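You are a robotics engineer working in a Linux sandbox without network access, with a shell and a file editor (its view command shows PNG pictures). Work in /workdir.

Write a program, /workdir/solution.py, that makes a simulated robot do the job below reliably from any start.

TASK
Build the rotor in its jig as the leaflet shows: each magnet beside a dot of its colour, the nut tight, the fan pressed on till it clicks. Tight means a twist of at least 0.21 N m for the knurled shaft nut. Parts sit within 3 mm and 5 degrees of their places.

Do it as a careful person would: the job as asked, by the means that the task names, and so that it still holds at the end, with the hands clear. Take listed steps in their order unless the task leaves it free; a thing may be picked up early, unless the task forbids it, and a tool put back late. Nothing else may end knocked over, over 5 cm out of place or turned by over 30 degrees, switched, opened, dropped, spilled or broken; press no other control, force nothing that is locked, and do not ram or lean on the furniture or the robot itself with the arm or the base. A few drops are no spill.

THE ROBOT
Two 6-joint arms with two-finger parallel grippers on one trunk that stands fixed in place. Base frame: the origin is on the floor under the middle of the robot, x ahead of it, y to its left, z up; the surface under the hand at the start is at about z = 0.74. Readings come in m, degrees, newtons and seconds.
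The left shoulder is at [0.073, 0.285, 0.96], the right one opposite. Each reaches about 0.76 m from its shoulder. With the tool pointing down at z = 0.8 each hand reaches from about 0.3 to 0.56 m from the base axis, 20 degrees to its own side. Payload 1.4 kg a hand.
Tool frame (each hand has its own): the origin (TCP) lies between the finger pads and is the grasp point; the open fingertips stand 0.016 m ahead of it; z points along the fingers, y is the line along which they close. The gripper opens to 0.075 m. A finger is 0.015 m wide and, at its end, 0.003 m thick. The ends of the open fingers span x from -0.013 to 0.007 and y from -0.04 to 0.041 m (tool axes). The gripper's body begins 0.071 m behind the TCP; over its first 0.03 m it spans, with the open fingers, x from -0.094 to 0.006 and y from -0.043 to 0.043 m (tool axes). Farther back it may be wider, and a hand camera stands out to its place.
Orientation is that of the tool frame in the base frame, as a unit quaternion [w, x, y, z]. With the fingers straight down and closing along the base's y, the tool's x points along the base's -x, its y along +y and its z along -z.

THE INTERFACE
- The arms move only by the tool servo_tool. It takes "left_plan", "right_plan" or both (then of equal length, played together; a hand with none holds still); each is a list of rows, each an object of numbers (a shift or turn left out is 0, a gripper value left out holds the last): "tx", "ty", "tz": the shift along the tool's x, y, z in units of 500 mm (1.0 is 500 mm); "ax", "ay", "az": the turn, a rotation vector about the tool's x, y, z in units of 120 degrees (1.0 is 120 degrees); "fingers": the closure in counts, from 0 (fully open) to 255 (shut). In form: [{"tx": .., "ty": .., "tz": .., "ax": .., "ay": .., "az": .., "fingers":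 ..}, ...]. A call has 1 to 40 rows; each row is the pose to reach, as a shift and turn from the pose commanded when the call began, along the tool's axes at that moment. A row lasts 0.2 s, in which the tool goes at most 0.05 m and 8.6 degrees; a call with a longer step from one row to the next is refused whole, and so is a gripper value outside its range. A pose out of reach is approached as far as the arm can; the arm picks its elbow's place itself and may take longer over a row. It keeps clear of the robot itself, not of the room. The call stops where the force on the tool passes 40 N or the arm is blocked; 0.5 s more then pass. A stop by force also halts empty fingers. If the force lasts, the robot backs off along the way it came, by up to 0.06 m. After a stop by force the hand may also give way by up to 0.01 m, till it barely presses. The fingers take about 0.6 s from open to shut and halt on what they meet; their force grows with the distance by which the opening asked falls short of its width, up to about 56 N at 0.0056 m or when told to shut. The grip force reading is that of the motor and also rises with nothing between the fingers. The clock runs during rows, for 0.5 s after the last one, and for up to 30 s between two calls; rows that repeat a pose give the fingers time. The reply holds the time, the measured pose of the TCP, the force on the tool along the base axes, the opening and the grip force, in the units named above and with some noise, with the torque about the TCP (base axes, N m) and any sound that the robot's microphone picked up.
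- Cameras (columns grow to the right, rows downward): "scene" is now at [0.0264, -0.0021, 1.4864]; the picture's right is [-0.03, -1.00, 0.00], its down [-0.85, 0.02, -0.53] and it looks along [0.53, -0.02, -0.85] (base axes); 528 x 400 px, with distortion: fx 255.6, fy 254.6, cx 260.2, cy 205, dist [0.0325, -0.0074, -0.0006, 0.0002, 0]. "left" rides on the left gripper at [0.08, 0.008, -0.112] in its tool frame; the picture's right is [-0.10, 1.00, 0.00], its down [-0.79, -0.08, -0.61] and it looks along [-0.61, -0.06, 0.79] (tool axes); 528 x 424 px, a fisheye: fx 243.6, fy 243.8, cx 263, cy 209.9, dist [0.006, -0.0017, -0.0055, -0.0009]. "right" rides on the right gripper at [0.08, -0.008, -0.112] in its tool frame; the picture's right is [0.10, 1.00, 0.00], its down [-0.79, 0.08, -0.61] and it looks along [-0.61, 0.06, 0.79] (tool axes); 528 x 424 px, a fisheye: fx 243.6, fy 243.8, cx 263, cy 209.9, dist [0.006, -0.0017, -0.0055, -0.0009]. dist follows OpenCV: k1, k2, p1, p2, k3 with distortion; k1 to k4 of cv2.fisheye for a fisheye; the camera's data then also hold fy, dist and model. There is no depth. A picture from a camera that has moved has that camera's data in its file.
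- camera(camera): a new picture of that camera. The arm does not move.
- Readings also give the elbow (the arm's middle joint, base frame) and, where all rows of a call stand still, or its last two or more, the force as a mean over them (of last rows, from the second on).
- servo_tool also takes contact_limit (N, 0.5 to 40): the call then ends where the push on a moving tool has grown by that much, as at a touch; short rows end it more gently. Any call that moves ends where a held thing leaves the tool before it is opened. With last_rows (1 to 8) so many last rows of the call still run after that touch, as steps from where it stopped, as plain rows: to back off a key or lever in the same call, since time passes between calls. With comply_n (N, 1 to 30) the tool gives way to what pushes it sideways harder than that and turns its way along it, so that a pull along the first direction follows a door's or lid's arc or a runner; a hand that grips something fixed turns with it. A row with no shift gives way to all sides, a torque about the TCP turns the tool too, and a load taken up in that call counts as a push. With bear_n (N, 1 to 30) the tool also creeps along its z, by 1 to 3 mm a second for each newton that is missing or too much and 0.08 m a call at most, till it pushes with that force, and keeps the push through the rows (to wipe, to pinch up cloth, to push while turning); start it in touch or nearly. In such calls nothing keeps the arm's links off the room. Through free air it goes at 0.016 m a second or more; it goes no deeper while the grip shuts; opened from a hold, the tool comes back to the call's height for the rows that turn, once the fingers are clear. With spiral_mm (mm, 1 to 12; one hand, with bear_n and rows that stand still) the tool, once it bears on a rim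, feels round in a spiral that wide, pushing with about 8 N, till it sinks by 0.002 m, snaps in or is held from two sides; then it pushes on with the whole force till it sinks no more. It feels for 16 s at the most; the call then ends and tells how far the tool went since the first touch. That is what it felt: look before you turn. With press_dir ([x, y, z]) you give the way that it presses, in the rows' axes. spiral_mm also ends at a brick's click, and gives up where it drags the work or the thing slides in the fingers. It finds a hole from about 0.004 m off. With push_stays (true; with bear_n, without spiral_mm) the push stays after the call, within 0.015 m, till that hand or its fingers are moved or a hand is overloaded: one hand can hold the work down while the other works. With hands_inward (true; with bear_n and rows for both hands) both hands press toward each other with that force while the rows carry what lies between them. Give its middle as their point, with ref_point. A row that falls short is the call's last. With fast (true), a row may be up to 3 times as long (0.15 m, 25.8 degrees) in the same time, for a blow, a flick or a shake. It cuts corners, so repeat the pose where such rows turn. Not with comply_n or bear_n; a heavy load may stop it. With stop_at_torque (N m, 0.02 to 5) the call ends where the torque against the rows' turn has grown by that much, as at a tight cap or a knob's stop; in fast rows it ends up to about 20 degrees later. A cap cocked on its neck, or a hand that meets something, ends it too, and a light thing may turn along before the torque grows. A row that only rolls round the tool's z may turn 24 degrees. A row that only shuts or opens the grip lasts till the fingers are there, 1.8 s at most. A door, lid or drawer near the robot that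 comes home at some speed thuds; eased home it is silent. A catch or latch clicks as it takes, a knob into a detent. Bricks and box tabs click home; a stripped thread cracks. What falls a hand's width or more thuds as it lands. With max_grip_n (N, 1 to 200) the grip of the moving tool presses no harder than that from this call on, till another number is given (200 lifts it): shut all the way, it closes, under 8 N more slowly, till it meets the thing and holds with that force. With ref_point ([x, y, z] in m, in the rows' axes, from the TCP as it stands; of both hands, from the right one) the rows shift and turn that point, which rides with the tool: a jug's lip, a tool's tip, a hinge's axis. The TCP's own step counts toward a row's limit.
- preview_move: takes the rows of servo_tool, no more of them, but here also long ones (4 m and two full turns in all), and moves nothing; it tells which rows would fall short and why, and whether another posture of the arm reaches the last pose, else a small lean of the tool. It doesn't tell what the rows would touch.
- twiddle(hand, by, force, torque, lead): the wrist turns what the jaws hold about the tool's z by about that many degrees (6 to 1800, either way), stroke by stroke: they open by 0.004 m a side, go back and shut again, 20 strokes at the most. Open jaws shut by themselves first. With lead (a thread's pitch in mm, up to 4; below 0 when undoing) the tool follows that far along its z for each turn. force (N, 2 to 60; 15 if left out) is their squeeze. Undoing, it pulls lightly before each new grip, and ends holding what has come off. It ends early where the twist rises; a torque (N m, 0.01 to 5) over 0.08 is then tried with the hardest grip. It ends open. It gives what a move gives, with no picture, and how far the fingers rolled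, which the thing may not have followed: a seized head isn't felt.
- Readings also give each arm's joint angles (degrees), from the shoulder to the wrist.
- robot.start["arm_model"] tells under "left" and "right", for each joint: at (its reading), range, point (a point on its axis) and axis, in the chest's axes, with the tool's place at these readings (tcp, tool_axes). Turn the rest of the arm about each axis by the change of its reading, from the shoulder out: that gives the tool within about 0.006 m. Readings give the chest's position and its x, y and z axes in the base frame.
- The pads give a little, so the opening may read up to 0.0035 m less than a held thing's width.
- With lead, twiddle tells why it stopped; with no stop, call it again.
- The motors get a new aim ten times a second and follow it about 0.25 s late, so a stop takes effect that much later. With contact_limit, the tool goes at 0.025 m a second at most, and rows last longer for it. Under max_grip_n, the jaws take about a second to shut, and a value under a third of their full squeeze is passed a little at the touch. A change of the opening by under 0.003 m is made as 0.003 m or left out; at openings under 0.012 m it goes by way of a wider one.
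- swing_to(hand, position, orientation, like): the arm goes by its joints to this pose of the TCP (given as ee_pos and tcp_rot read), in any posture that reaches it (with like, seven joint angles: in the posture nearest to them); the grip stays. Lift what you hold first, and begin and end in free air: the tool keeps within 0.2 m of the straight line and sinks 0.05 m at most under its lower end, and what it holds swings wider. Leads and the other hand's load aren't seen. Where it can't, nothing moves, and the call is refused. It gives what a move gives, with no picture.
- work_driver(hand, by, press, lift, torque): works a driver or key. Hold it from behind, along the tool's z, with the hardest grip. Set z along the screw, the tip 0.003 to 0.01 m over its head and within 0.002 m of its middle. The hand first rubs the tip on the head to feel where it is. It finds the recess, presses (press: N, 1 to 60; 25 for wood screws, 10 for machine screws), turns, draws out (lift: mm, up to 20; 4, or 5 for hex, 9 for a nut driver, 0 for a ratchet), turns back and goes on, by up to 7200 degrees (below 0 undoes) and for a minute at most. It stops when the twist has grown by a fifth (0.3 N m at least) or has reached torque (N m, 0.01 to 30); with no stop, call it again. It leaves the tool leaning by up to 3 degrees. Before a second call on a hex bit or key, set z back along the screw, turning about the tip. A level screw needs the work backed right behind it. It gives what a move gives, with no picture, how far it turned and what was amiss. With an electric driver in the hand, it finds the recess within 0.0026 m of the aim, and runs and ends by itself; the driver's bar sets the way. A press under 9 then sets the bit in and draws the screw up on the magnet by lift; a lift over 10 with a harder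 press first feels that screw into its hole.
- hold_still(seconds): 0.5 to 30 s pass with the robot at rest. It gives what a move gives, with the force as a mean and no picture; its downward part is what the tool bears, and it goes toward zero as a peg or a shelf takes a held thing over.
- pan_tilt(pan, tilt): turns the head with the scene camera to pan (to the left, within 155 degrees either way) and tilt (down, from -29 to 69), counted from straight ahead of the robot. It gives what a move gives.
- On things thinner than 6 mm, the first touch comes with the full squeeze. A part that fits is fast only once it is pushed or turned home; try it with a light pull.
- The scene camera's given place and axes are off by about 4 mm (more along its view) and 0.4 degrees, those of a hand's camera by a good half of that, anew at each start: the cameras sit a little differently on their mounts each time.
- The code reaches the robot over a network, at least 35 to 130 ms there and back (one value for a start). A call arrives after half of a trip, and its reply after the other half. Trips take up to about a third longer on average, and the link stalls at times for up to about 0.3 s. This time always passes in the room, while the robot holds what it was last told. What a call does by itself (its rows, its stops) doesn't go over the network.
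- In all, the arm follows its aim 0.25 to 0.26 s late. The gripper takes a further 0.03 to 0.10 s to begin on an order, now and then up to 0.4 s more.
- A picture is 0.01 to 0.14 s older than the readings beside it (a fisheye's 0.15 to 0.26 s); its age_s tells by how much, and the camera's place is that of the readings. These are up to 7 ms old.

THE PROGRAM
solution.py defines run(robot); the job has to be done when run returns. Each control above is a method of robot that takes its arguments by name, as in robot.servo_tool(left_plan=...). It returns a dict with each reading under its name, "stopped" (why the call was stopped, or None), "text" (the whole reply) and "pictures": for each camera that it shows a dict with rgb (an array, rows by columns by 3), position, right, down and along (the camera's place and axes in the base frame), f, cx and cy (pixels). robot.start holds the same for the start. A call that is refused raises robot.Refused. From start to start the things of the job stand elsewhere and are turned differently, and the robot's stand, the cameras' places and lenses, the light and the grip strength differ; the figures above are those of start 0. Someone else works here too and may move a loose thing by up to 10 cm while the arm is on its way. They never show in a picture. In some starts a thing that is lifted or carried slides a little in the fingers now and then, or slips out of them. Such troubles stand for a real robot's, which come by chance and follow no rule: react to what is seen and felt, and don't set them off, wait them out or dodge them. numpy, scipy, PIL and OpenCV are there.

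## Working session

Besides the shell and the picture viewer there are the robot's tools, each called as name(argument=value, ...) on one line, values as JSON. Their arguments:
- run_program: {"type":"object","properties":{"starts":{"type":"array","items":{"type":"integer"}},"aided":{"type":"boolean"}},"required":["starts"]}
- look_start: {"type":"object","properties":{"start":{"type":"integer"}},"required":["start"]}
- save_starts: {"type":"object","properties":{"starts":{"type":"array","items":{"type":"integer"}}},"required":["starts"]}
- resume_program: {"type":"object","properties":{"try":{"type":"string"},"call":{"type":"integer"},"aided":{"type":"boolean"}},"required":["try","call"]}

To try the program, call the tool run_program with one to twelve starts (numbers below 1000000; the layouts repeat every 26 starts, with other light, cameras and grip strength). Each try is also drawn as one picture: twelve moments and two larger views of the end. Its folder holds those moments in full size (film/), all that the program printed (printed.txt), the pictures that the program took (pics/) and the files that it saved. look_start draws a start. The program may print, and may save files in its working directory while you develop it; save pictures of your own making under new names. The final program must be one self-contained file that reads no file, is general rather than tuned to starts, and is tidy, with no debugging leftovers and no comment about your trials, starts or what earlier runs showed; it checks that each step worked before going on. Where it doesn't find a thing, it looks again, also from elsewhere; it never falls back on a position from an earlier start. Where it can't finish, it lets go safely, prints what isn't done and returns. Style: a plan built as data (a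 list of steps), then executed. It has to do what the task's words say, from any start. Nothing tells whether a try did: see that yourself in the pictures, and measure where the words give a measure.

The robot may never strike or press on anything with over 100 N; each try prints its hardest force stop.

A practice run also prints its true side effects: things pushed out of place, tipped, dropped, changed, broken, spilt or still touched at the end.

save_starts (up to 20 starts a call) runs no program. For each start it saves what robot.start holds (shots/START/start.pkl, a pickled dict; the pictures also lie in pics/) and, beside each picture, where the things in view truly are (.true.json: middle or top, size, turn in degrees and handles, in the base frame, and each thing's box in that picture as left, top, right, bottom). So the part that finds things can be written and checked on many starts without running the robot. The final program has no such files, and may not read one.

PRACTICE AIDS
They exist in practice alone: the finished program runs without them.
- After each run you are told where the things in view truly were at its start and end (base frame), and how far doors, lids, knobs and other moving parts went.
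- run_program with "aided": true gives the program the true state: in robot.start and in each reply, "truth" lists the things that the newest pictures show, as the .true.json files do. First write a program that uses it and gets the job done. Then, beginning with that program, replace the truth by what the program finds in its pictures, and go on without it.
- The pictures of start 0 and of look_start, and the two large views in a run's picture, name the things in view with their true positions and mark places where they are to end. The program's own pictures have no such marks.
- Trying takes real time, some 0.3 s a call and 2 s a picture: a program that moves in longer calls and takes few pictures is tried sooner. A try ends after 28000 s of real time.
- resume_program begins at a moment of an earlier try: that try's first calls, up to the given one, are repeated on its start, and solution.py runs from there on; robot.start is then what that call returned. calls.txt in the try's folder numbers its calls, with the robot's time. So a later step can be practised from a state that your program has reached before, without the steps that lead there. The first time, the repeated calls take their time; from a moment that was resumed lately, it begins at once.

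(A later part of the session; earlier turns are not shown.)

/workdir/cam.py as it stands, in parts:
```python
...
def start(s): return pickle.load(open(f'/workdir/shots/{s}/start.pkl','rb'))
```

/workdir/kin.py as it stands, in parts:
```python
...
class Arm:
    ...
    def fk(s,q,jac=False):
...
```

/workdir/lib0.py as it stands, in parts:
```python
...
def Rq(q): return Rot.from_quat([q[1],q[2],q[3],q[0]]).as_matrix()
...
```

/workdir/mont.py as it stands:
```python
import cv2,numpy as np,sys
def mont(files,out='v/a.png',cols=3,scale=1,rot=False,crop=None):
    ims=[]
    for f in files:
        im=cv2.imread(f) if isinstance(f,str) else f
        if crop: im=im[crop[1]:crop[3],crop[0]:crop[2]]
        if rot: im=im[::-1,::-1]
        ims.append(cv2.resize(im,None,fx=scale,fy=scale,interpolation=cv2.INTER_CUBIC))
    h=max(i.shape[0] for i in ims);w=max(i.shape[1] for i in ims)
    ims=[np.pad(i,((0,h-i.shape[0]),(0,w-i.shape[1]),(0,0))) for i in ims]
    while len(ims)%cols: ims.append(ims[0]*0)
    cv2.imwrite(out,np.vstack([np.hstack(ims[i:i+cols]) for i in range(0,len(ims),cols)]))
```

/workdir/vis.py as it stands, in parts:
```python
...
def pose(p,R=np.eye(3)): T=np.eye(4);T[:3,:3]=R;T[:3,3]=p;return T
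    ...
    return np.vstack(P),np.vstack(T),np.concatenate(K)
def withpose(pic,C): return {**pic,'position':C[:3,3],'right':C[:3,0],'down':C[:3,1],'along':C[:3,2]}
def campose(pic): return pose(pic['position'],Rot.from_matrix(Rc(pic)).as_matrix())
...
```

View /workdir/v/a.png

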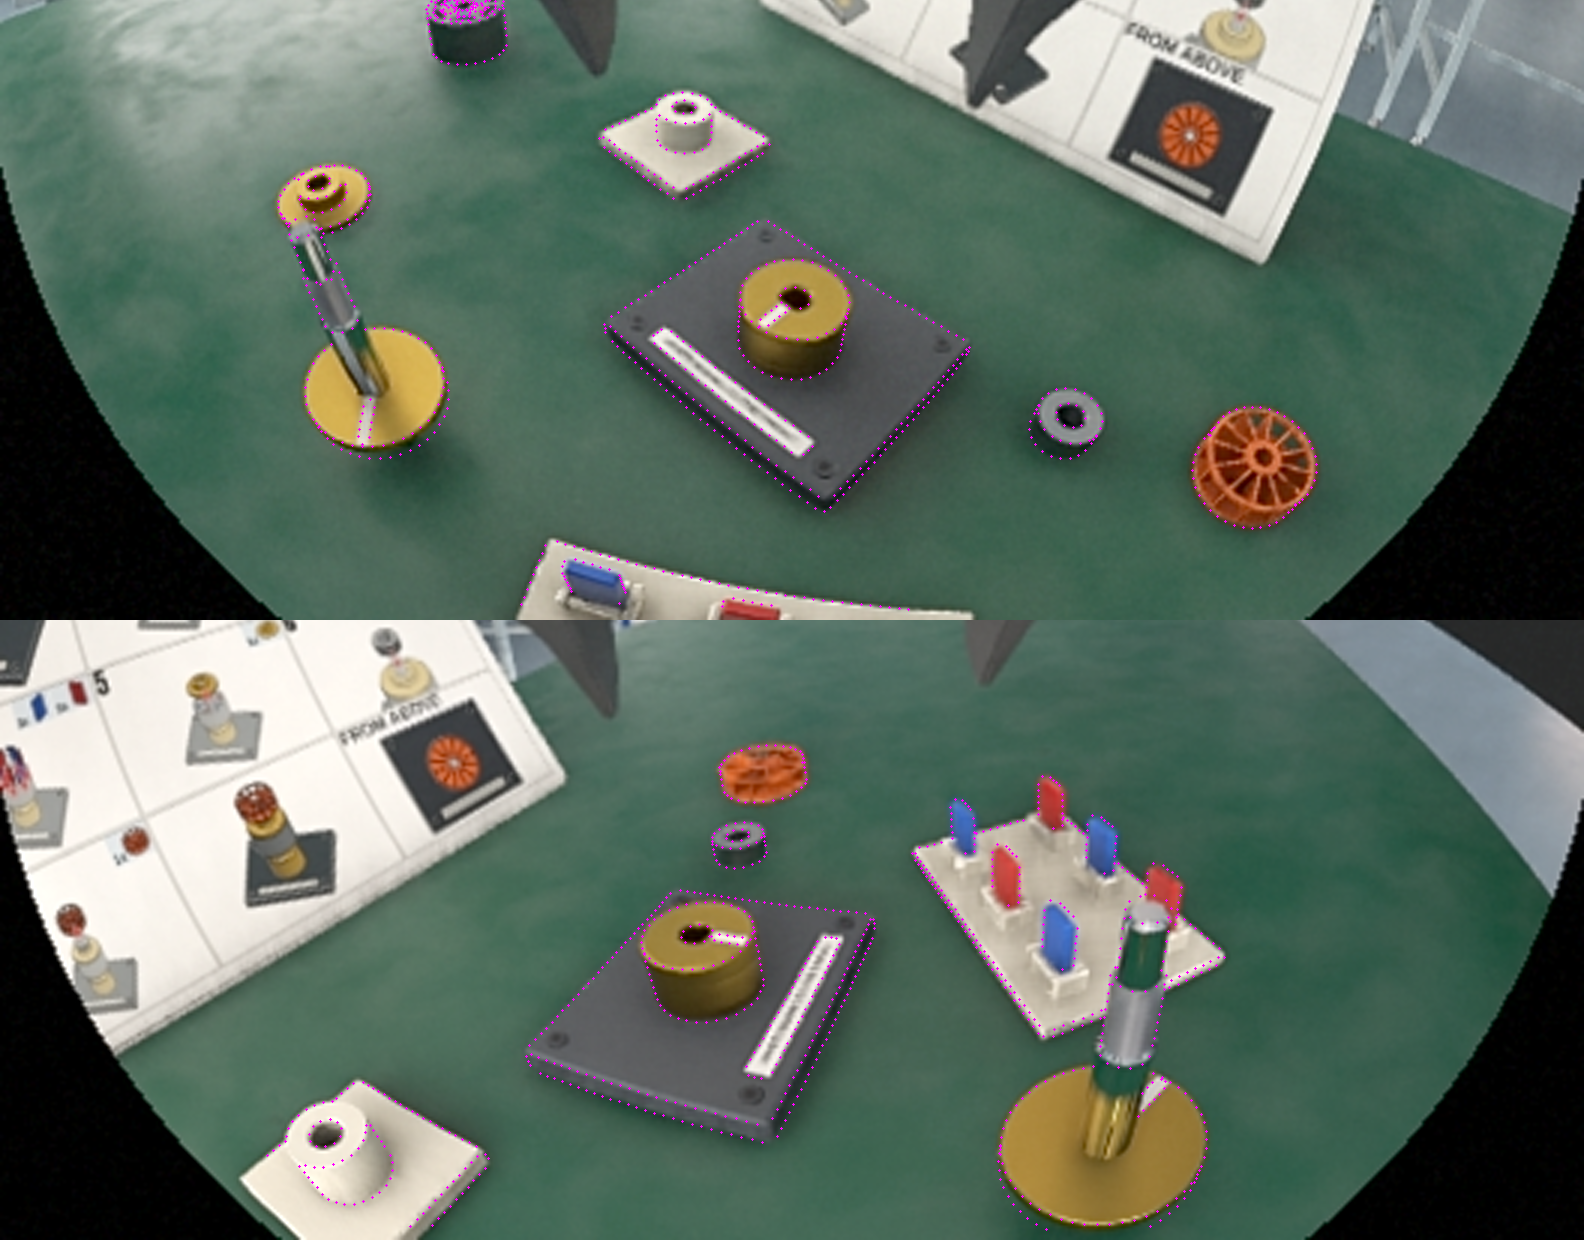

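```bash
cd /workdir; cat > hid.py <<'E'
from vis import *
from kin import Arm
from lib0 import Rq
np.set_printoptions(linewidth=200,precision=2,suppress=True,floatmode='fixed')
m,D=pickle.load(open('runs/008_start6/data.pkl','rb'))
views,dim,P=pickle.load(open('cal2.pkl','rb'))
for h in ('right','left'):
    A=Arm(m[h]);V=[v for v in views if v['d'][1]==h]
    rows=[];ys=[];ms=[];info=[]
    for v in V:
        st=v['d'][3];q=np.radians(np.array(st[h+'_joint angles'])[[0,1,3,4,5,6]]);p,R,J,Pj=A.fk(q,True)
        C0=campose(v['pic']);C=v['C'];T=pose(st[h+'_ee_pos'],Rq(st[h+'_tcp_rot']));ms.append((np.linalg.inv(T)@C0)[:3].ravel())
        y=np.r_[(C[:3,3]-C0[:3,3])*1e3,Rot.from_matrix(C[:3,:3]@C0[:3,:3].T).as_rotvec(degrees=True)*4]
        ax=J[3:].T;Jc=np.vstack([np.cross(ax,C0[:3,3]-Pj).T*17.45,ax.T*4])
        Jm=np.block([[R,np.zeros((3,3))],[np.zeros((3,3)),R*4]])
        # gravity moment arms of the hand, wrist and forearm about each joint
        pts=[p+R@[-.044,0,-.11],Pj[3],Pj[2]]
        G=np.array([[np.cross(x-Pj[j],[0,0,-1])@ax[j]*(j<n) for j in range(6)] for x,n in zip(pts,(6,3,2))])
        rows.append((Jc,Jm,G));ys.append(y);info.append(np.degrees(q))
        # the same error as joint angles
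    print(h,'mount',np.mean(ms,0).reshape(3,4).round(4).tolist(),np.std(ms,0).max())
    def fit(name,f,sig):
        X=np.vstack([f(*r) for r in rows]);y=np.concatenate(ys);sig=np.array(sig,float)
        c=np.linalg.solve(X.T@X+np.diag(.25/sig**2),X.T@y);e=(y-X@c).reshape(-1,6)/[1,1,1,4,4,4];print(name,c,'\n   res',e.std(0));return e
    fit('off',lambda Jc,Jm,G:np.c_[Jc,Jm],[3]*6+[2.5]*3+[.25]*3)
    e=fit('off+hand',lambda Jc,Jm,G:np.c_[Jc,Jm,Jc*G[0]],[3]*6+[2.5]*3+[.25]*3+[20]*6)
    e=fit('off+hand+world',lambda Jc,Jm,G:np.c_[Jc,Jm,Jc*G[0],np.eye(6)],[3]*6+[2.5]*3+[.25]*3+[20]*6+[3]*6)
    for i,r,y in zip(info,e,ys): print(i.round(),r,np.linalg.solve(rows[0][0],y)*0 if 0 else '')
E
python3 hid.py
```

```text
right mount [[0.0975, -0.7878, -0.6082, 0.0793], [0.9952, 0.0778, 0.0588, -0.0076], [0.0009, -0.6111, 0.7916, -0.1126]] 0.0009860028097428868
off [ 0.62 -0.65  1.06 -1.35  1.52 -0.54  1.95 -0.56 -1.00  0.32 -0.27  0.00] 
   res [0.58 0.69 0.65 0.08 0.09 0.21]
off+hand [ 0.62 -0.25  1.52 -1.18  1.55 -0.53  1.15 -0.52 -0.88  0.30 -0.68  0.00  0.00 -0.46 -1.91  2.08 17.99 -0.11] 
   res [0.51 0.67 0.63 0.07 0.09 0.14]
off+hand+world [ 0.25  0.02  1.01 -1.24  1.57 -0.99  0.36 -0.92 -1.47 -0.01 -0.66  0.01  0.00 -0.73 -0.87  1.47 16.66 -0.08 -3.20  2.77 -0.65 -0.18  0.46 -0.71] 
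   res [0.52 0.58 0.62 0.06 0.09 0.14]
[ 45.00  63.00  36.00  56.00 120.00  46.00] [ 0.03  0.48  0.78 -0.03  0.17 -0.03] 
[ 41.00  27.00  90.00  21.00 108.00  19.00] [-0.29  0.03  0.26  0.01 -0.08  0.05] 
[ 31.00  47.00  67.00  25.00  81.00 -10.00] [ 0.73 -0.56 -0.12  0.05 -0.02 -0.07] 
[ 25.00  50.00  47.00  55.00  74.00 -28.00] [ 0.15 -0.40  1.06  0.03 -0.05 -0.19] 
[ 38.00  52.00  50.00  44.00 100.00  14.00] [-0.60  0.35  0.05  0.04  0.04  0.25] 
[34.00 56.00 34.00 63.00 90.00 -1.00] [ 0.51 -0.68  0.05 -0.01 -0.04 -0.19] 
[ 35.00  49.00  62.00  32.00 101.00  13.00] [ 0.89 -1.66 -1.09  0.02  0.16 -0.04] 
[ 46.00  43.00  67.00  41.00 123.00  45.00] [-0.34  0.51 -0.40 -0.06 -0.07  0.11] 
[ 29.00  47.00  50.00  53.00  84.00 -11.00] [-0.14  0.02  0.56  0.03 -0.12 -0.18] 
[32.00 41.00 63.00 43.00 90.00  0.00] [-0.33  0.15 -0.23  0.05  0.05  0.14] 
[ 43.00  57.00  32.00  63.00 107.00  30.00] [-0.75  0.40  0.08  0.01 -0.04  0.06] 
[ 26.00  55.00  37.00  62.00  67.00 -38.00] [-0.38 -0.05 -0.19 -0.04  0.09 -0.11] 
[33.00 48.00 56.00 48.00 89.00 -2.00] [-0.34  0.93 -0.60 -0.04  0.12  0.23] 
[ 27.00  44.00  67.00  35.00  74.00 -22.00] [-0.23  0.20 -0.05 -0.10  0.06 -0.07] 
[ 29.00  33.00  78.00  32.00  73.00 -21.00] [ 0.25  0.44  0.45 -0.08 -0.03  0.10] 
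[ 21.00  51.00  51.00  46.00  63.00 -37.00] [-0.01 -0.03  1.27  0.14 -0.08 -0.12] 
[ 40.00  36.00  77.00  30.00 103.00  16.00] [-0.47  0.06 -0.58 -0.01  0.01  0.21] 
[ 42.00  44.00  59.00  48.00 113.00  36.00] [ 1.12 -1.08  0.56  0.06 -0.09 -0.15] 
[ 38.00  61.00  34.00  58.00 108.00  31.00] [ 0.87 -0.22  0.16  0.02  0.07 -0.19] 
[ 22.00  52.00  47.00  58.00  60.00 -51.00] [ 0.19  0.14 -0.18  0.10  0.03 -0.04] 
[34.00 56.00 49.00 46.00 86.00 -6.00] [-0.45  0.65 -0.62 -0.05 -0.02  0.15] 
[ 46.00  52.00  50.00  58.00 122.00  54.00] [-0.48  0.42 -1.26 -0.15 -0.15  0.07] 
left mount [[-0.0968, -0.787, -0.6093, 0.0795], [0.9953, -0.0758, -0.0603, 0.0076], [0.0013, -0.6123, 0.7906, -0.1115]] 0.000852060485593923
off [ 0.83 -1.08  1.30 -1.90  1.43 -2.60  3.42 -0.54 -1.65 -0.22 -0.15  0.03] 
   res [0.63 1.06 1.28 0.14 0.15 0.17]
off+hand [  0.83  -1.62   5.59  -2.72   1.42  -2.61   3.71  -0.52  -0.19  -0.23  -0.35   0.03   0.00   1.01 -14.45  20.00   9.17   0.09] 
   res [0.63 1.07 0.88 0.14 0.13 0.15]
off+hand+world [ 0.65  1.04  2.21 -2.50  1.77 -3.26  0.78 -0.56 -2.82  0.10 -0.15  0.03  0.00 -1.71 -6.64 11.39  3.94  0.09 -6.11 -0.33  1.79 -1.93 -0.37  1.59] 
   res [0.52 0.84 0.72 0.11 0.10 0.18]
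[ 24.00  33.00  69.00  50.00  78.00 -21.00] [-0.95 -1.77  0.54  0.15 -0.04  0.12] 
[26.00 29.00 80.00 37.00 84.00 -9.00] [ 0.03 -1.18 -0.30  0.22  0.13  0.10] 
[21.00 29.00 92.00 20.00 88.00 -3.00] [ 0.44  0.76  0.71 -0.05  0.04 -0.17] 
[ 28.00  51.00  47.00  61.00 104.00  34.00] [-0.85 -0.02 -0.06 -0.12 -0.02 -0.07] 
[ 21.00  38.00  71.00  48.00  73.00 -33.00] [-0.36  0.84 -0.71  0.03  0.05  0.24] 
[21.00 21.00 97.00 19.00 84.00 -7.00] [ 0.06 -0.39  0.70 -0.03 -0.01 -0.38] 
[ 37.00  31.00  78.00  42.00 117.00  39.00] [-0.81 -0.26 -1.25 -0.01 -0.21 -0.20] 
[ 32.00  42.00  55.00  59.00 108.00  36.00] [-0.31 -0.43 -0.27 -0.05 -0.10  0.12] 
[ 30.00  39.00  62.00  52.00 104.00  24.00] [ 0.41 -0.06 -0.60  0.07  0.12  0.09] 
[ 33.00  54.00  43.00  63.00 114.00  50.00] [-0.24 -0.21 -0.86  0.02 -0.02  0.05] 
[ 20.00  51.00  37.00  67.00  80.00 -21.00] [-0.32 -0.66 -0.12  0.08  0.01  0.26] 
[ 16.00  29.00  90.00  32.00  62.00 -39.00] [-0.60 -0.57 -0.12 -0.19 -0.18 -0.15] 
[ 30.00  38.00  66.00  49.00 103.00  24.00] [ 0.05 -0.23  0.08 -0.07  0.03 -0.09] 
[ 19.00  58.00  29.00  72.00  76.00 -35.00] [ 0.30  0.83  0.25 -0.04  0.01  0.28] 
[ 23.00  22.00 101.00  15.00  87.00  -3.00] [ 0.68  1.14  0.70 -0.03 -0.08 -0.18] 
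[ 18.00  38.00  70.00  44.00  65.00 -38.00] [ 0.29  1.19  0.37 -0.09 -0.01  0.10] 
[  8.00  46.00  58.00  56.00  52.00 -60.00] [-0.12  0.92  0.40 -0.27 -0.06  0.19] 
[ 13.00  52.00  47.00  60.00  56.00 -56.00] [ 0.61 -0.21  1.75 -0.03 -0.05 -0.13] 
[25.00 52.00 48.00 55.00 86.00 -8.00] [ 0.19 -1.46  0.11  0.11  0.21 -0.02] 
[ 39.00  30.00  90.00  26.00 111.00  28.00] [-0.31 -0.01 -1.68  0.09 -0.07 -0.29] 
[ 34.00  40.00  68.00  44.00 108.00  29.00] [ 1.02  1.28  0.25  0.04  0.16 -0.02] 
[27.00 40.00 70.00 36.00 94.00  5.00] [0.62 0.47 0.19 0.13 0.10 0.19] 
```

```bash
cd /workdir; cat > reach.py <<'E'
from kin import *
d=pickle.load(open('shots/0/start.pkl','rb'));m=d['arm_model']['right']
A=Arm(m)
# geometry at the zero posture
q=np.radians([0,0,90,0,90,0]);p,R,J,P=A.fk(q,True);print(p.round(4),R.round(3),P.round(4),J[3:].T.round(3),sep='\n')
A=Arm(d['arm_model']['left']);p,R,J,P=A.fk(q,True);print(p.round(4),R.round(3),P.round(4),J[3:].T.round(3),sep='\n')
E
python3 reach.py
```

```text
[ 0.5652 -0.3     1.2401]
[[ 0.  0.  1.]
 [ 0.  1. -0.]
 [-1.  0.  0.]]
[[ 0.06   -0.3     0.9191]
 [ 0.08   -0.3     0.96  ]
 [ 0.08   -0.2999  1.224 ]
 [ 0.325  -0.2999  1.284 ]
 [ 0.399  -0.3     1.3235]
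 [ 0.4343 -0.3     1.284 ]]
[[ 0.  0.  1.]
 [ 0.  1.  0.]
 [ 0.  1. -0.]
 [ 0.  1.  0.]
 [ 0. -0. -1.]
 [ 1.  0.  0.]]
[0.5654 0.3001 1.2401]
[[-0. -0.  1.]
 [-0.  1.  0.]
 [-1. -0. -0.]]
[[0.06   0.3    0.9191]
 [0.08   0.3    0.96  ]
 [0.08   0.2999 1.224 ]
 [0.325  0.3    1.284 ]
 [0.3991 0.3    1.3235]
 [0.4343 0.3    1.284 ]]
[[ 0.  0. -1.]
 [-0.  1.  0.]
 [-0.  1. -0.]
 [-0.  1. -0.]
 [ 0.  0.  1.]
 [-1. -0.  0.]]
```

```bash
cd /workdir; cat > kin2.py <<'E'
import numpy as np
from scipy.spatial.transform import Rotation as Rot
BASE={'right':np.array([.06,-.3,.96]),'left':np.array([.06,.3,.96])}
UP,FORE,BEND,L4,L6,OFF=.264,np.hypot(.245,.06),np.arctan2(.06,.245),.074,.1663,.044
def down(yaw,pitch=0,roll=0):
    a=np.stack(np.broadcast_arrays(yaw,180-np.asarray(pitch),roll),-1)
    return Rot.from_euler('ZYZ',a.reshape(-1,3),degrees=True).as_matrix().reshape(*a.shape[:-1],3,3)
def ik(h,p,R):
    z,x=R[...,2],R[...,0]; W=p-L6*z-OFF*x-BASE[h]; q1=np.arctan2(W[...,1],W[...,0]);c,s=np.cos(q1),np.sin(q1)
    zr,zt=z[...,0]*c+z[...,1]*s,z[...,1]*c-z[...,0]*s; phi=np.arctan2(-z[...,2],zr); q5=np.pi/2-np.arcsin(np.clip(zt,-1,1))
    n=np.stack([-np.sin(phi)*c,-np.sin(phi)*s,-np.cos(phi)],-1)
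    q6=np.arctan2(-(R[...,1]*n).sum(-1),(x*n).sum(-1))
    r=np.hypot(W[...,0],W[...,1])-.02-L4*np.cos(phi); hh=W[...,2]+L4*np.sin(phi); D=np.hypot(r,hh)
    e=np.arccos(np.clip((D*D-UP**2-FORE**2)/(2*UP*FORE),-1,1)); q2=np.arctan2(r,hh)-np.arctan2(FORE*np.sin(e),UP+FORE*np.cos(e)); q3=e+BEND
    return np.stack(np.broadcast_arrays(q1,q2,q3,phi+np.pi/2-q2-q3,q5,q6),-1),UP+FORE-D
LIM=np.radians([[-148,148],[-88,118],[2,175],[-88,88],[2,178],[-118,118]])
def ok(h,p,R,slack=.008,deg=5):
    q,s=ik(h,p,R);m=np.radians(deg); return (s>slack)&((q>LIM[:,0]+m)&(q<LIM[:,1]-m)).all(-1)
if __name__=='__main__':
    import pickle
    from lib0 import Rq
    m,D=pickle.load(open('runs/008_start6/data.pkl','rb'))
    for d in D[11:55:7]:
        h=d[1];print(h,np.degrees(ik(h,np.array(d[3][h+'_ee_pos']),Rq(d[3][h+'_tcp_rot']))[0]).round(1),d[3][h+'_joint angles'])
    for z in (.758,.88):
        print('z',z,'rows: distance; cols pitch -40..60; entries: heading offset range')
        P=np.array([-50,-35,-20,0,10,20,30,35,40,45,50,60]);print(P)
        for r in (.3,.35,.4,.45,.5,.55,.58,.61,.64,.66,.68,.70):
            out=[]
            for p in P:
                y=np.arange(0,181,2);o=ok('right',np.array([.06+r,-.3,z]),down(y,p))
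                out.append('%3d-%3d'%(y[o].min(),y[o].max()) if o.any() else '   .   ')
            print('%.2f'%r,' '.join(out))
E
python3 kin2.py
```

```text
right [ 44.7  62.4  35.6  55.8 119.8  45.9] [44.7, 62.5, 0.0, 35.5, 55.9, 119.7, 45.9]
right [ 46.1  43.3  66.9  40.8 122.9  44.6] [46.1, 43.2, 0.0, 67.1, 40.6, 123.0, 44.6]
right [ 29.3  32.9  77.6  32.5  73.3 -21.2] [29.3, 33.0, 0.0, 77.6, 32.5, 73.3, -21.2]
right [ 46.4  51.4  50.4  57.3 122.3  54.5] [46.4, 51.5, 0.0, 50.2, 57.5, 122.4, 54.5]
left [-37.2  31.2  77.8  41.5  63.1 -39.4] [37.1, 31.3, 0.0, 77.8, 41.5, 116.9, 39.4]
left [-19.   58.2  29.2  72.1 104.4  34.6] [19.0, 58.2, 0.0, 29.2, 72.0, 75.6, -34.6]
left [-34.4  39.4  68.5  43.7  72.4 -29.1] [34.4, 39.5, 0.0, 68.4, 43.8, 107.7, 29.1]
z 0.758 rows: distance; cols pitch -40..60; entries: heading offset range
[-50 -35 -20   0  10  20  30  35  40  45  50  60]
0.30  50-134   0-132   0-128   0-120   0-114   0-108   0-102   0- 98   0- 94   0- 90   0- 86  20- 78
0.35  66-130  38-128   0-126   0-118   0-114   0-108   0-102   0- 98   0- 96   0- 92   0- 88   0- 82
0.40  76-126  60-126  12-124   0-118   0-114   0-108   0-104   0-100   0- 96   0- 94   0- 90   0- 84
0.45  86-124  74-124  58-122   0-118   0-114   0-108   0-104   0-102   0- 98   0- 96   0- 92   0- 86
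0.50  98-122  92-122  84-122  56-116   0-114   0-110   0-104   0- 98   0- 94   0- 92   0- 90   0- 86
0.55 108-120 106-122 108-120    .       .      0- 54   0- 70   0- 72   0- 74   0- 74   0- 74   0- 74
0.58 114-120 116-120    .       .       .       .      0- 48   0- 56   0- 60   0- 64   0- 66   0- 68
0.61    .       .       .       .       .       .       .      0- 34   0- 46   0- 52   0- 56   0- 60
0.64    .       .       .       .       .       .       .       .      0- 22   0- 36   0- 42   0- 52
0.66    .       .       .       .       .       .       .       .       .      0- 18   0- 32   0- 44
0.68    .       .       .       .       .       .       .       .       .       .      0- 12   0- 34
0.70    .       .       .       .       .       .       .       .       .       .       .      0- 22
z 0.88 rows: distance; cols pitch -40..60; entries: heading offset range
[-50 -35 -20   0  10  20  30  35  40  45  50  60]
0.30  72-134  52-132   0-128   0-120   0-114   0-108   0-102   0- 98   0- 94   0- 90   0- 86   0- 78
0.35  80-130  66-128  34-126   0-118   0-114   0-108   0-102   0- 98   0- 96   0- 92   0- 88   0- 82
0.40  86-126  76-126  60-124   0-118   0-114   0-108   0-104   0-100   0- 96   0- 94   0- 90   0- 84
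0.45  92-124  86-124  78-122   0-118   0-114   0-108   0-100   0- 96   0- 94   0- 90   0- 88   0- 84
0.50  98-122  96-122  94-122  94-116  58- 82   0- 86   0- 84   0- 84   0- 84   0- 82   0- 82   0- 80
0.55 108-120 110-122 116-120    .       .       .      0- 54   0- 60   0- 64   0- 68   0- 70   0- 72
0.58 114-120 120-120    .       .       .       .      0- 24   0- 42   0- 50   0- 56   0- 60   0- 64
0.61    .       .       .       .       .       .       .       .      0- 32   0- 42   0- 50   0- 58
0.64    .       .       .       .       .       .       .       .       .      0- 22   0- 36   0- 48
0.66    .       .       .       .       .       .       .       .       .       .      0- 22   0- 40
0.68    .       .       .       .       .       .       .       .       .       .       .      0- 32
0.70    .       .       .       .       .       .       .       .       .       .       .      0- 16
```

```bash
cd /workdir; mkdir -p src; cat > src/a_geom.py <<'E'
import time
from functools import lru_cache

import cv2
import numpy as np
from scipy.spatial import ConvexHull
from scipy.spatial.transform import Rotation

MM = 0.001
DEG = np.pi / 180
TABLE = 0.74
UP = np.array([0.0, 0.0, 1.0])
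HANDS = ("left", "right")


# ---------------------------------------------------------------- poses

def unit(v):
    return v / (np.linalg.norm(v, axis=-1, keepdims=True) + 1e-12)


def wrap(angle):
    return (angle + np.pi) % (2 * np.pi) - np.pi


def turn(vector):
    return Rotation.from_rotvec(vector).as_matrix()


def pose(position, rotation=None):
    out = np.eye(4)
    out[:3, 3] = position
    if rotation is not None:
        out[:3, :3] = rotation
    return out


def upright(x, y, z, yaw=0.0):
    return pose([x, y, z], turn(UP * yaw))


def inverse(T):
    return pose(-T[:3, 3] @ T[:3, :3], T[:3, :3].T)


def carry(T, points):
    return points @ T[:3, :3].T + T[:3, 3]


def nudged(T, step):
    """T shifted by step[:3] and turned about its own origin by step[3:], in the outer axes."""
    return pose(T[:3, 3] + step[:3], turn(step[3:]) @ T[:3, :3])


def shifted(T, shift):
    return pose(T[:3, 3] + shift, T[:3, :3])


def gap(T, goal):
    """The step with which nudged() takes T to goal."""
    return np.r_[goal[:3, 3] - T[:3, 3], Rotation.from_matrix(goal[:3, :3] @ T[:3, :3].T).as_rotvec()]


def swung(T, centre, angle):
    """T turned about the vertical through centre."""
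    R = turn(UP * angle)
    return pose(centre + R @ (T[:3, 3] - centre), R @ T[:3, :3])


def yaw_of(T):
    return np.arctan2(T[1, 0] - T[0, 1], T[0, 0] + T[1, 1])


def tilt_of(T):
    return np.arccos(np.clip(T[2, 2], -1, 1))


def pointing(heading, pitch, roll=0.0):
    """Tool axes: the fingers swung up from straight down by pitch, toward heading."""
    return Rotation.from_euler("ZYZ", [heading, np.pi - pitch, roll]).as_matrix()


# ---------------------------------------------------------------- the arms' geometry

SHOULDER = {"left": np.array([0.06, 0.3, 0.96]), "right": np.array([0.06, -0.3, 0.96])}
SIDE = {"left": 1, "right": -1}
SHOULDER_OUT, UPPER_ARM, FOREARM, ELBOW_SET = 0.02, 0.264, 0.245, 0.06
WRIST, HAND, CRANK = 0.074, 0.1663, 0.044
JOINT_RANGE = DEG * np.array([[-148, 148], [-88, 118], [2, 175], [-88, 88], [2, 178], [-118, 118]])
CAMERA_AXES = {
    "left": np.array([[-0.0968, -0.7870, -0.6093], [0.9953, -0.0758, -0.0603], [0.0013, -0.6123, 0.7906]]),
    "right": np.array([[0.0968, -0.7870, -0.6093], [0.9953, 0.0758, 0.0603], [-0.0013, -0.6123, 0.7906]]),
}
MOUNT = {hand: pose([0.0795, 0.0076 * SIDE[hand], -0.112], Rotation.from_matrix(CAMERA_AXES[hand]).as_matrix())
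         for hand in HANDS}


def forward(hand, q):
    """The tool's pose at the joint angles q, with each joint's axis and a point on it."""
    R, p = np.eye(3), SHOULDER[hand]
    links = [((0, 0, 1), (SHOULDER_OUT, 0, 0), 0), ((0, 1, 0), (0, 0, UPPER_ARM), 0),
             ((0, 1, 0), (FOREARM, 0, ELBOW_SET), np.pi / 2), ((0, 1, 0), (WRIST, 0, 0), 0),
             ((0, 0, -1), (0, 0, 0), np.pi / 2), ((1, 0, 0), (HAND, 0, -CRANK), 0)]
    axes, points = [], []
    for angle, (axis, link, zero) in zip(q, links):
        axes.append(R @ axis)
        points.append(p)
        R = R @ cv2.Rodrigues(np.array(axis, float) * (angle - zero))[0]
        p = p + R @ link
    return pose(p, R @ np.array([[0, 0, 1], [0, 1, 0], [-1, 0, 0]])), np.array(axes), np.array(points)


def joints_for(hand, T):
    """The joint angles for a tool pose, and by how much the arm could stretch farther."""
    x, y, z = T[:3, :3].T
    w = T[:3, 3] - HAND * z - CRANK * x - SHOULDER[hand]
    q1 = np.arctan2(w[1], w[0])
    c, s = np.cos(q1), np.sin(q1)
    dip = np.arctan2(-z[2], z[0] * c + z[1] * s)
    q5 = np.pi / 2 - np.arcsin(np.clip(z[1] * c - z[0] * s, -1, 1))
    under = -np.array([np.sin(dip) * c, np.sin(dip) * s, np.cos(dip)])
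    out, high = np.hypot(w[0], w[1]) - SHOULDER_OUT - WRIST * np.cos(dip), w[2] + WRIST * np.sin(dip)
    fore, span = np.hypot(FOREARM, ELBOW_SET), np.hypot(out, high)
    bend = np.arccos(np.clip((span ** 2 - UPPER_ARM ** 2 - fore ** 2) / (2 * UPPER_ARM * fore), -1, 1))
    q2 = np.arctan2(out, high) - np.arctan2(fore * np.sin(bend), UPPER_ARM + fore * np.cos(bend))
    q3 = bend + np.arctan2(ELBOW_SET, FOREARM)
    q = np.array([q1, q2, q3, dip + np.pi / 2 - q2 - q3, q5, np.arctan2(-y @ under, x @ under)])
    return q, UPPER_ARM + fore - span


def ease_of_reach(hand, T):
    """Room to the nearest limit of the arm, in mm of stretch or degrees of a joint."""
    q, slack = joints_for(hand, T)
    return min(slack / MM, np.minimum(q - JOINT_RANGE[:, 0], JOINT_RANGE[:, 1] - q).min() / DEG)


# ---------------------------------------------------------------- shapes, given in mm

COLOURS = {
    "table": (42, 80, 60), "plate": (58, 60, 62), "plate side": (24, 28, 28), "brass": (142, 114, 42),
    "brass side": (62, 52, 14), "white": (215, 210, 200), "hole": (14, 14, 12), "ivory": (192, 184, 166),
    "ivory side": (145, 142, 124), "red": (165, 44, 42), "blue": (48, 76, 160), "iron": (88, 90, 96),
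    "iron side": (22, 36, 31), "steel": (115, 119, 122), "steel side": (22, 38, 31), "orange": (175, 70, 30),
    "thread": (98, 103, 106), "chrome": (28, 56, 42), "finger": (50, 48, 46),
}
COLOUR_INDEX = {name: i for i, name in enumerate(COLOURS)}


def dotted(a, b, step):
    """Points along the line from a to b, with its direction at each."""
    n = int(np.linalg.norm(b - a) / step + 0.6)
    return np.c_[a + np.outer(np.arange(1, n + 1) / (n + 1), b - a), np.tile(unit(b - a), (n, 1))]


class Drum:
    """An upright cylinder; without a side colour it is a painted disc."""

    def __init__(self, radius, low, high, top, side=None, at=(0, 0), outline=True):
        self.radius, self.low, self.high = radius * MM, low * MM, high * MM
        self.at, self.paint, self.outline = np.array(at) * MM, side is None, outline
        self.top, self.side = COLOUR_INDEX[top], COLOUR_INDEX[side or top]
        self.middle = np.r_[self.at, (self.low + self.high) / 2]
        self.bound = np.hypot(self.radius, (self.high - self.low) / 2)

    def hit(self, eye, rays):
        a, b = (self.low - eye[2]) / (rays[:, 2] + 1e-12), (self.high - eye[2]) / (rays[:, 2] + 1e-12)
        o, flat = eye[:2] - self.at, (rays[:, :2] ** 2).sum(1) + 1e-12
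        middle = -(rays[:, :2] @ o) / flat
        square = middle ** 2 - (o @ o - self.radius ** 2) / flat
        half = np.sqrt(np.maximum(square, 0))
        near = np.maximum(np.minimum(a, b), middle - half)
        met = (square > 0) & (near > 0) & (near < np.minimum(np.maximum(a, b), middle + half))
        return np.where(met, near, np.inf), np.where(b > middle - half, np.where(b < a, self.top, self.side), self.side)

    def edges(self, eye, step):
        a = np.linspace(0, 2 * np.pi, max(8, int(2 * np.pi * self.radius / step)), endpoint=False)
        rim = self.at + self.radius * np.c_[np.cos(a), np.sin(a)]
        found = [np.c_[rim, 0 * a + z, -np.sin(a), np.cos(a), 0 * a]
                 for z in ([self.high] if self.paint else [self.low, self.high])]
        if not self.paint:
            o = eye[:2] - self.at
            spread = np.arccos(min(1.0, self.radius / np.linalg.norm(o)))
            for angle in np.arctan2(o[1], o[0]) + np.array([spread, -spread]):
                xy = self.at + self.radius * np.array([np.cos(angle), np.sin(angle)])
                found.append(dotted(np.r_[xy, self.low], np.r_[xy, self.high], step))
        return np.vstack(found)

    def distance(self, points):
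        out = np.linalg.norm(points[:, :2] - self.at, axis=1) - self.radius
        over = np.maximum(self.low - points[:, 2], points[:, 2] - self.high)
        return np.hypot(np.maximum(out, 0), np.maximum(over, 0)) + np.minimum(np.maximum(out, over), 0)


class Block:
    """The convex body between two quadrangles; without a side colour it is a painted patch."""

    def __init__(self, corners, top, side=None, outline=True):
        self.corners, self.paint, self.outline = np.array(corners) * MM, side is None, outline
        planes = ConvexHull(self.corners).equations
        self.planes = planes[np.unique(planes.round(6) + 0.0, axis=0, return_index=True)[1]]
        self.colour = np.where(self.planes[:, 2] > 0.9, COLOUR_INDEX[top], COLOUR_INDEX[side or top])
        self.middle = self.corners.mean(0)
        self.bound = np.linalg.norm(self.corners - self.middle, axis=1).max()

    def hit(self, eye, rays):
        slope = rays @ self.planes[:, :3].T + 1e-12
        t = -(self.planes[:, :3] @ eye + self.planes[:, 3]) / slope
        entering = np.where(slope < 0, t, -np.inf)
        near = entering.max(1)
        met = (near > 0) & (near < np.where(slope > 0, t, np.inf).min(1))
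        return np.where(met, near, np.inf), self.colour[entering.argmax(1)]

    def edges(self, eye, step):
        pairs = [(4 + i, 4 + (i + 1) % 4) for i in range(4)]
        if not self.paint:
            pairs += [(i, (i + 1) % 4) for i in range(4)] + [(i, i + 4) for i in range(4)]
        return np.vstack([dotted(self.corners[a], self.corners[b], step) for a, b in pairs])

    def distance(self, points):
        return (points @ self.planes[:, :3].T + self.planes[:, 3]).max(1)


def box(half, low, high, top, side=None, at=(0, 0), yaw=0.0, outline=True):
    plan = np.array([(1, 1), (-1, 1), (-1, -1), (1, -1)]) * half @ turn(UP * yaw)[:2, :2].T + at
    return Block([(*xy, z) for z in (low, high) for xy in plan], top, side, outline)


def disc(radius, z, colour, at=(0, 0)):
    return Drum(radius, z, z + 0.02, colour, at=at)


def patch(half, z, colour, at, yaw=0.0):
    return box(half, z, z + 0.04, colour, at=at, yaw=yaw)


def polar(radius, angle):
    return radius * np.array([np.cos(angle), np.sin(angle)])
E
cat > src/b_vision.py <<'E'


# ---------------------------------------------------------------- pictures

def features(rgb):
    """Log brightness and two log colour ratios, whose steps don't depend on gain or cast."""
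    mix = np.float32([[0.25, 1, 0.4], [0.35, -1, 0.4], [0.15, 0, -0.8]])
    return np.log(np.asarray(rgb, np.float32) + 14) @ mix


PALETTE = features(list(COLOURS.values()))


class Picture:
    def __init__(self, data):
        self.rgb = np.asarray(data["rgb"], np.float32)
        self.f, self.scale = data["f"], np.array([data["f"], data.get("fy", data["f"])])
        self.centre, self.dist = np.array([data["cx"], data["cy"]]), np.array(data["dist"], float)
        self.fisheye = data["model"] == "fisheye"
        axes = np.array([data["right"], data["down"], data["along"]], float).T
        self.told = pose(data["position"], Rotation.from_matrix(axes).as_matrix())

    def pixels(self, v):
        """Where directions, given in the camera's axes, fall in the picture."""
        k, x, y, z = self.dist, v[..., 0], v[..., 1], v[..., 2]
        if self.fisheye:
            r = np.hypot(x, y) + 1e-12
            t = np.arctan2(r, z)
            t2 = np.minimum(t * t, 1.5)
            s = t * (1 + t2 * (k[0] + t2 * (k[1] + t2 * (k[2] + t2 * k[3])))) / r
            x, y = x * s, y * s
        else:
            x, y = x / np.maximum(z, 1e-3), y / np.maximum(z, 1e-3)
            r2 = np.minimum(x * x + y * y, 3.0)
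            s = 1 + r2 * (k[0] + r2 * (k[1] + r2 * k[4]))
            x, y = (x * s + 2 * k[2] * x * y + k[3] * (r2 + 2 * x * x),
                    y * s + k[2] * (r2 + 2 * y * y) + 2 * k[3] * x * y)
        return np.stack([x, y], -1) * self.scale + self.centre

    def directions(self, uv):
        n = (np.asarray(uv, float).reshape(-1, 1, 2) - self.centre) / self.scale
        undo = cv2.fisheye.undistortPoints if self.fisheye else cv2.undistortPoints
        n = undo(n, np.eye(3), self.dist)[:, 0]
        return unit(np.c_[n, np.ones(len(n))])

    def holds(self, uv):
        inside = ((uv > 4) & (uv < np.array(self.rgb.shape[1::-1]) - 5)).all(-1)
        return inside & (np.linalg.norm(uv - self.centre, axis=-1) < (1.03 * self.f if self.fisheye else np.inf))

    def sample(self, v, image=None):
        uv = self.pixels(v).astype(np.float32)
        return cv2.remap(self.rgb if image is None else image, uv[..., 0], uv[..., 1], cv2.INTER_LINEAR,
                         borderMode=cv2.BORDER_REPLICATE)


def cast(scene, eye, rays):
    """Depth, colour and owner of what each ray meets in a scene of (shapes, pose) bodies."""
    depth, colour, owner = np.full(len(rays), np.inf), np.zeros(len(rays), int), np.full(len(rays), -1)
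    for k, (shapes, T) in enumerate(scene):
        o, d = (eye - T[:3, 3]) @ T[:3, :3], rays @ T[:3, :3]
        for shape in shapes:
            to = shape.middle - o
            near = np.flatnonzero(to @ to - (d @ to) ** 2 < shape.bound ** 2)
            if len(near):
                t, c = shape.hit(o, d[near])
                first = t < depth[near]
                depth[near[first]], colour[near[first]], owner[near[first]] = t[first], c[first], k
    return depth, colour, owner


class Outline:
    """Points on the edges that a camera should see, with the colour step expected across each."""

    def __init__(self, scene, picture, camera, bodies, spacing=3.5):
        self.picture, self.camera, eye = picture, camera, camera[:3, 3]
        found = [np.zeros((0, 7))]
        for k in bodies:
            shapes, T = scene[k]
            local = (eye - T[:3, 3]) @ T[:3, :3]
            step = np.linalg.norm(local - shapes[0].middle) * spacing / picture.f
            e = np.vstack([shape.edges(local, step) for shape in shapes if shape.outline])
            found.append(np.c_[carry(T, e[:, :3]), e[:, 3:] @ T[:3, :3].T, np.full(len(e), k)])
        e = np.vstack(found)
        e = e[picture.holds(picture.pixels((e[:, :3] - eye) @ camera[:3, :3])) & (e[:, 2] > TABLE + 1.5 * MM)]
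        distance = np.linalg.norm(e[:, :3] - eye, axis=1)
        ray = (e[:, :3] - eye) / distance[:, None]
        normal = unit(np.cross(ray, e[:, 3:6]))
        beside = [unit(ray + s * normal / picture.f) for s in (-1, 0, 1)]
        depth, colour, _ = (a.reshape(3, -1) for a in cast(scene, eye, np.vstack(beside)))
        step = PALETTE[colour[2]] - PALETTE[colour[0]]
        shown = (depth[1] > distance - 1.2 * MM) & (depth.min(0) > distance - 12 * MM)
        keep = shown & (np.linalg.norm(step, axis=1) > 0.2)
        self.point, self.body, self.step = e[keep, :3], e[keep, 6].astype(int), step[keep]
        self.ray, self.normal, self.distance = ray[keep], normal[keep], distance[keep]

    def likeness(self, change):
        """How well colour changes, one row of them for each point, resemble the expected steps."""
        size = np.linalg.norm(self.step, axis=1)[:, None]
        way = (self.step / size)[:, None]
        along = (change * way).sum(-1)
        return np.clip((along - 0.7 * np.linalg.norm(change - along[..., None] * way, axis=-1)) / size, 0, None)

    def measure(self, reach):
        """For each point the offset in pixels to the best edge within reach, and that edge's quality."""
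        s = np.arange(-reach - 2, reach + 2.01, 0.5)
        rays = self.ray[:, None] + self.normal[:, None] * (s / self.picture.f)[:, None]
        rgb = self.picture.sample(rays @ self.camera[:3, :3])
        F = features(rgb)
        like = self.likeness(F[:, 4:] - F[:, :-4])
        peak = (like[:, 1:-1] >= like[:, :-2]) & (like[:, 1:-1] > like[:, 2:])
        merit = peak * np.minimum(like[:, 1:-1], 0.6) * np.exp(-0.5 * (s[3:-3] / reach) ** 2)
        row, at = np.arange(len(rgb))[:, None], merit.argmax(1)[:, None] + 3
        level = (rgb * unit(rgb[row, at + 3] - rgb[row, at - 3])).sum(-1)
        slope, window = np.gradient(level, axis=1), np.arange(-2, 3)
        at = np.clip(at - 2 + slope[row, at + window].argmax(1)[:, None], 2, len(s) - 3)
        weight = np.maximum(slope[row, at + window] - 0.3 * slope[row, at], 0) + 1e-6
        return (weight * s[at + window]).sum(1) / weight.sum(1), merit.max(1)

    def scores(self, moves, blur):
        """The mean likeness of the outline after each of several rigid moves in the room."""
        image = cv2.GaussianBlur(features(self.picture.rgb), (0, 0), blur)
        across = self.normal * (self.distance * (0.4 + 1.1 * blur) / self.picture.f)[:, None]
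        out = []
        for chunk in np.array_split(moves, len(moves) // 500 + 1):
            M = inverse(self.camera) @ chunk
            a, b = (self.picture.sample(np.tensordot(p, M[:, :3, :3], (1, 2)) + M[:, :3, 3], image)
                    for p in (self.point - across, self.point + across))
            out.append(np.minimum(self.likeness(b - a), 0.4).mean(0))
        return np.concatenate(out) / 0.4

    def lever(self, centre):
        """Pixels by which the points move across their edges per step of a body turning about centre."""
        return np.c_[self.normal, np.cross(self.point - centre, self.normal)] * (self.picture.f / self.distance)[:, None]
E
cat > dev.py <<'E'
import os
os.environ['OMP_NUM_THREADS']=os.environ['OPENBLAS_NUM_THREADS']='1'
import glob,pickle
for f in sorted(glob.glob('/workdir/src/*.py')): exec(compile(open(f).read(),f,'exec'))
from mont import mont
np.set_printoptions(linewidth=200,precision=2,suppress=True)
def overlay(scene,pic,C,scale=3,bodies=None,spacing=3,gamma=.75):
    O=Outline(scene,pic,C,range(len(scene)) if bodies is None else bodies,spacing)
    im=cv2.resize((255*(pic.rgb/255.)**gamma).astype(np.uint8)[...,::-1],None,fx=scale,fy=scale,interpolation=cv2.INTER_CUBIC)
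    for u in pic.pixels(O.ray@C[:3,:3]): cv2.circle(im,(int(round((u[0]+.5)*scale-.5)),int(round((u[1]+.5)*scale-.5))),1 if scale>2 else 0,(255,0,255),-1)
    return im
def start(s): return pickle.load(open(f'/workdir/shots/{s}/start.pkl','rb'))
def readpose(st,h):
    q=st[h+'_tcp_rot'];return pose(st[h+'_ee_pos'],Rotation.from_quat(q[1:]+q[:1]).as_matrix())
E
cat > cal3.py <<'E'
from dev import *
m,D=pickle.load(open('runs/008_start6/data.pkl','rb'))
# kinematics and nominal mount
for h in HANDS:
    M=[];E=[]
    for s in range(26):
        st=start(s);T=readpose(st,h);M.append(gap(MOUNT[h],inverse(T)@Picture(st['pictures'][h]).told))
    for d in D[11:55]:
        if d[1]!=h: continue
        st=d[3];q=np.radians(np.array(st[h+'_joint angles'])[[0,1,3,4,5,6]]);
        if h=='left': q=np.array([-q[0],q[1],q[2],q[3],np.pi-q[4],-q[5]])
        E.append(gap(forward(h,q)[0],readpose(st,h)))
    k=np.array([1e3]*3+[1/DEG]*3)
    print(h,np.mean(M,0)*k,np.std(M,0)*k,'fk',np.mean(E,0)*k,np.std(E,0)*k)
E
python3 cal3.py
```

```text
left [-0.04  0.19  0.26 -0.06  0.01  0.05] [0.28 0.26 0.17 0.08 0.08 0.06] fk [ 0.01 -0.04  0.15  0.01 -0.02 -0.02] [0.24 0.21 0.37 0.07 0.06 0.05]
right [ 0.   -0.21 -0.56  0.07  0.02 -0.05] [0.25 0.28 0.17 0.06 0.07 0.07] fk [-0.04  0.15  0.1   0.02 -0.    0.03] [0.22 0.25 0.33 0.06 0.06 0.06]
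```

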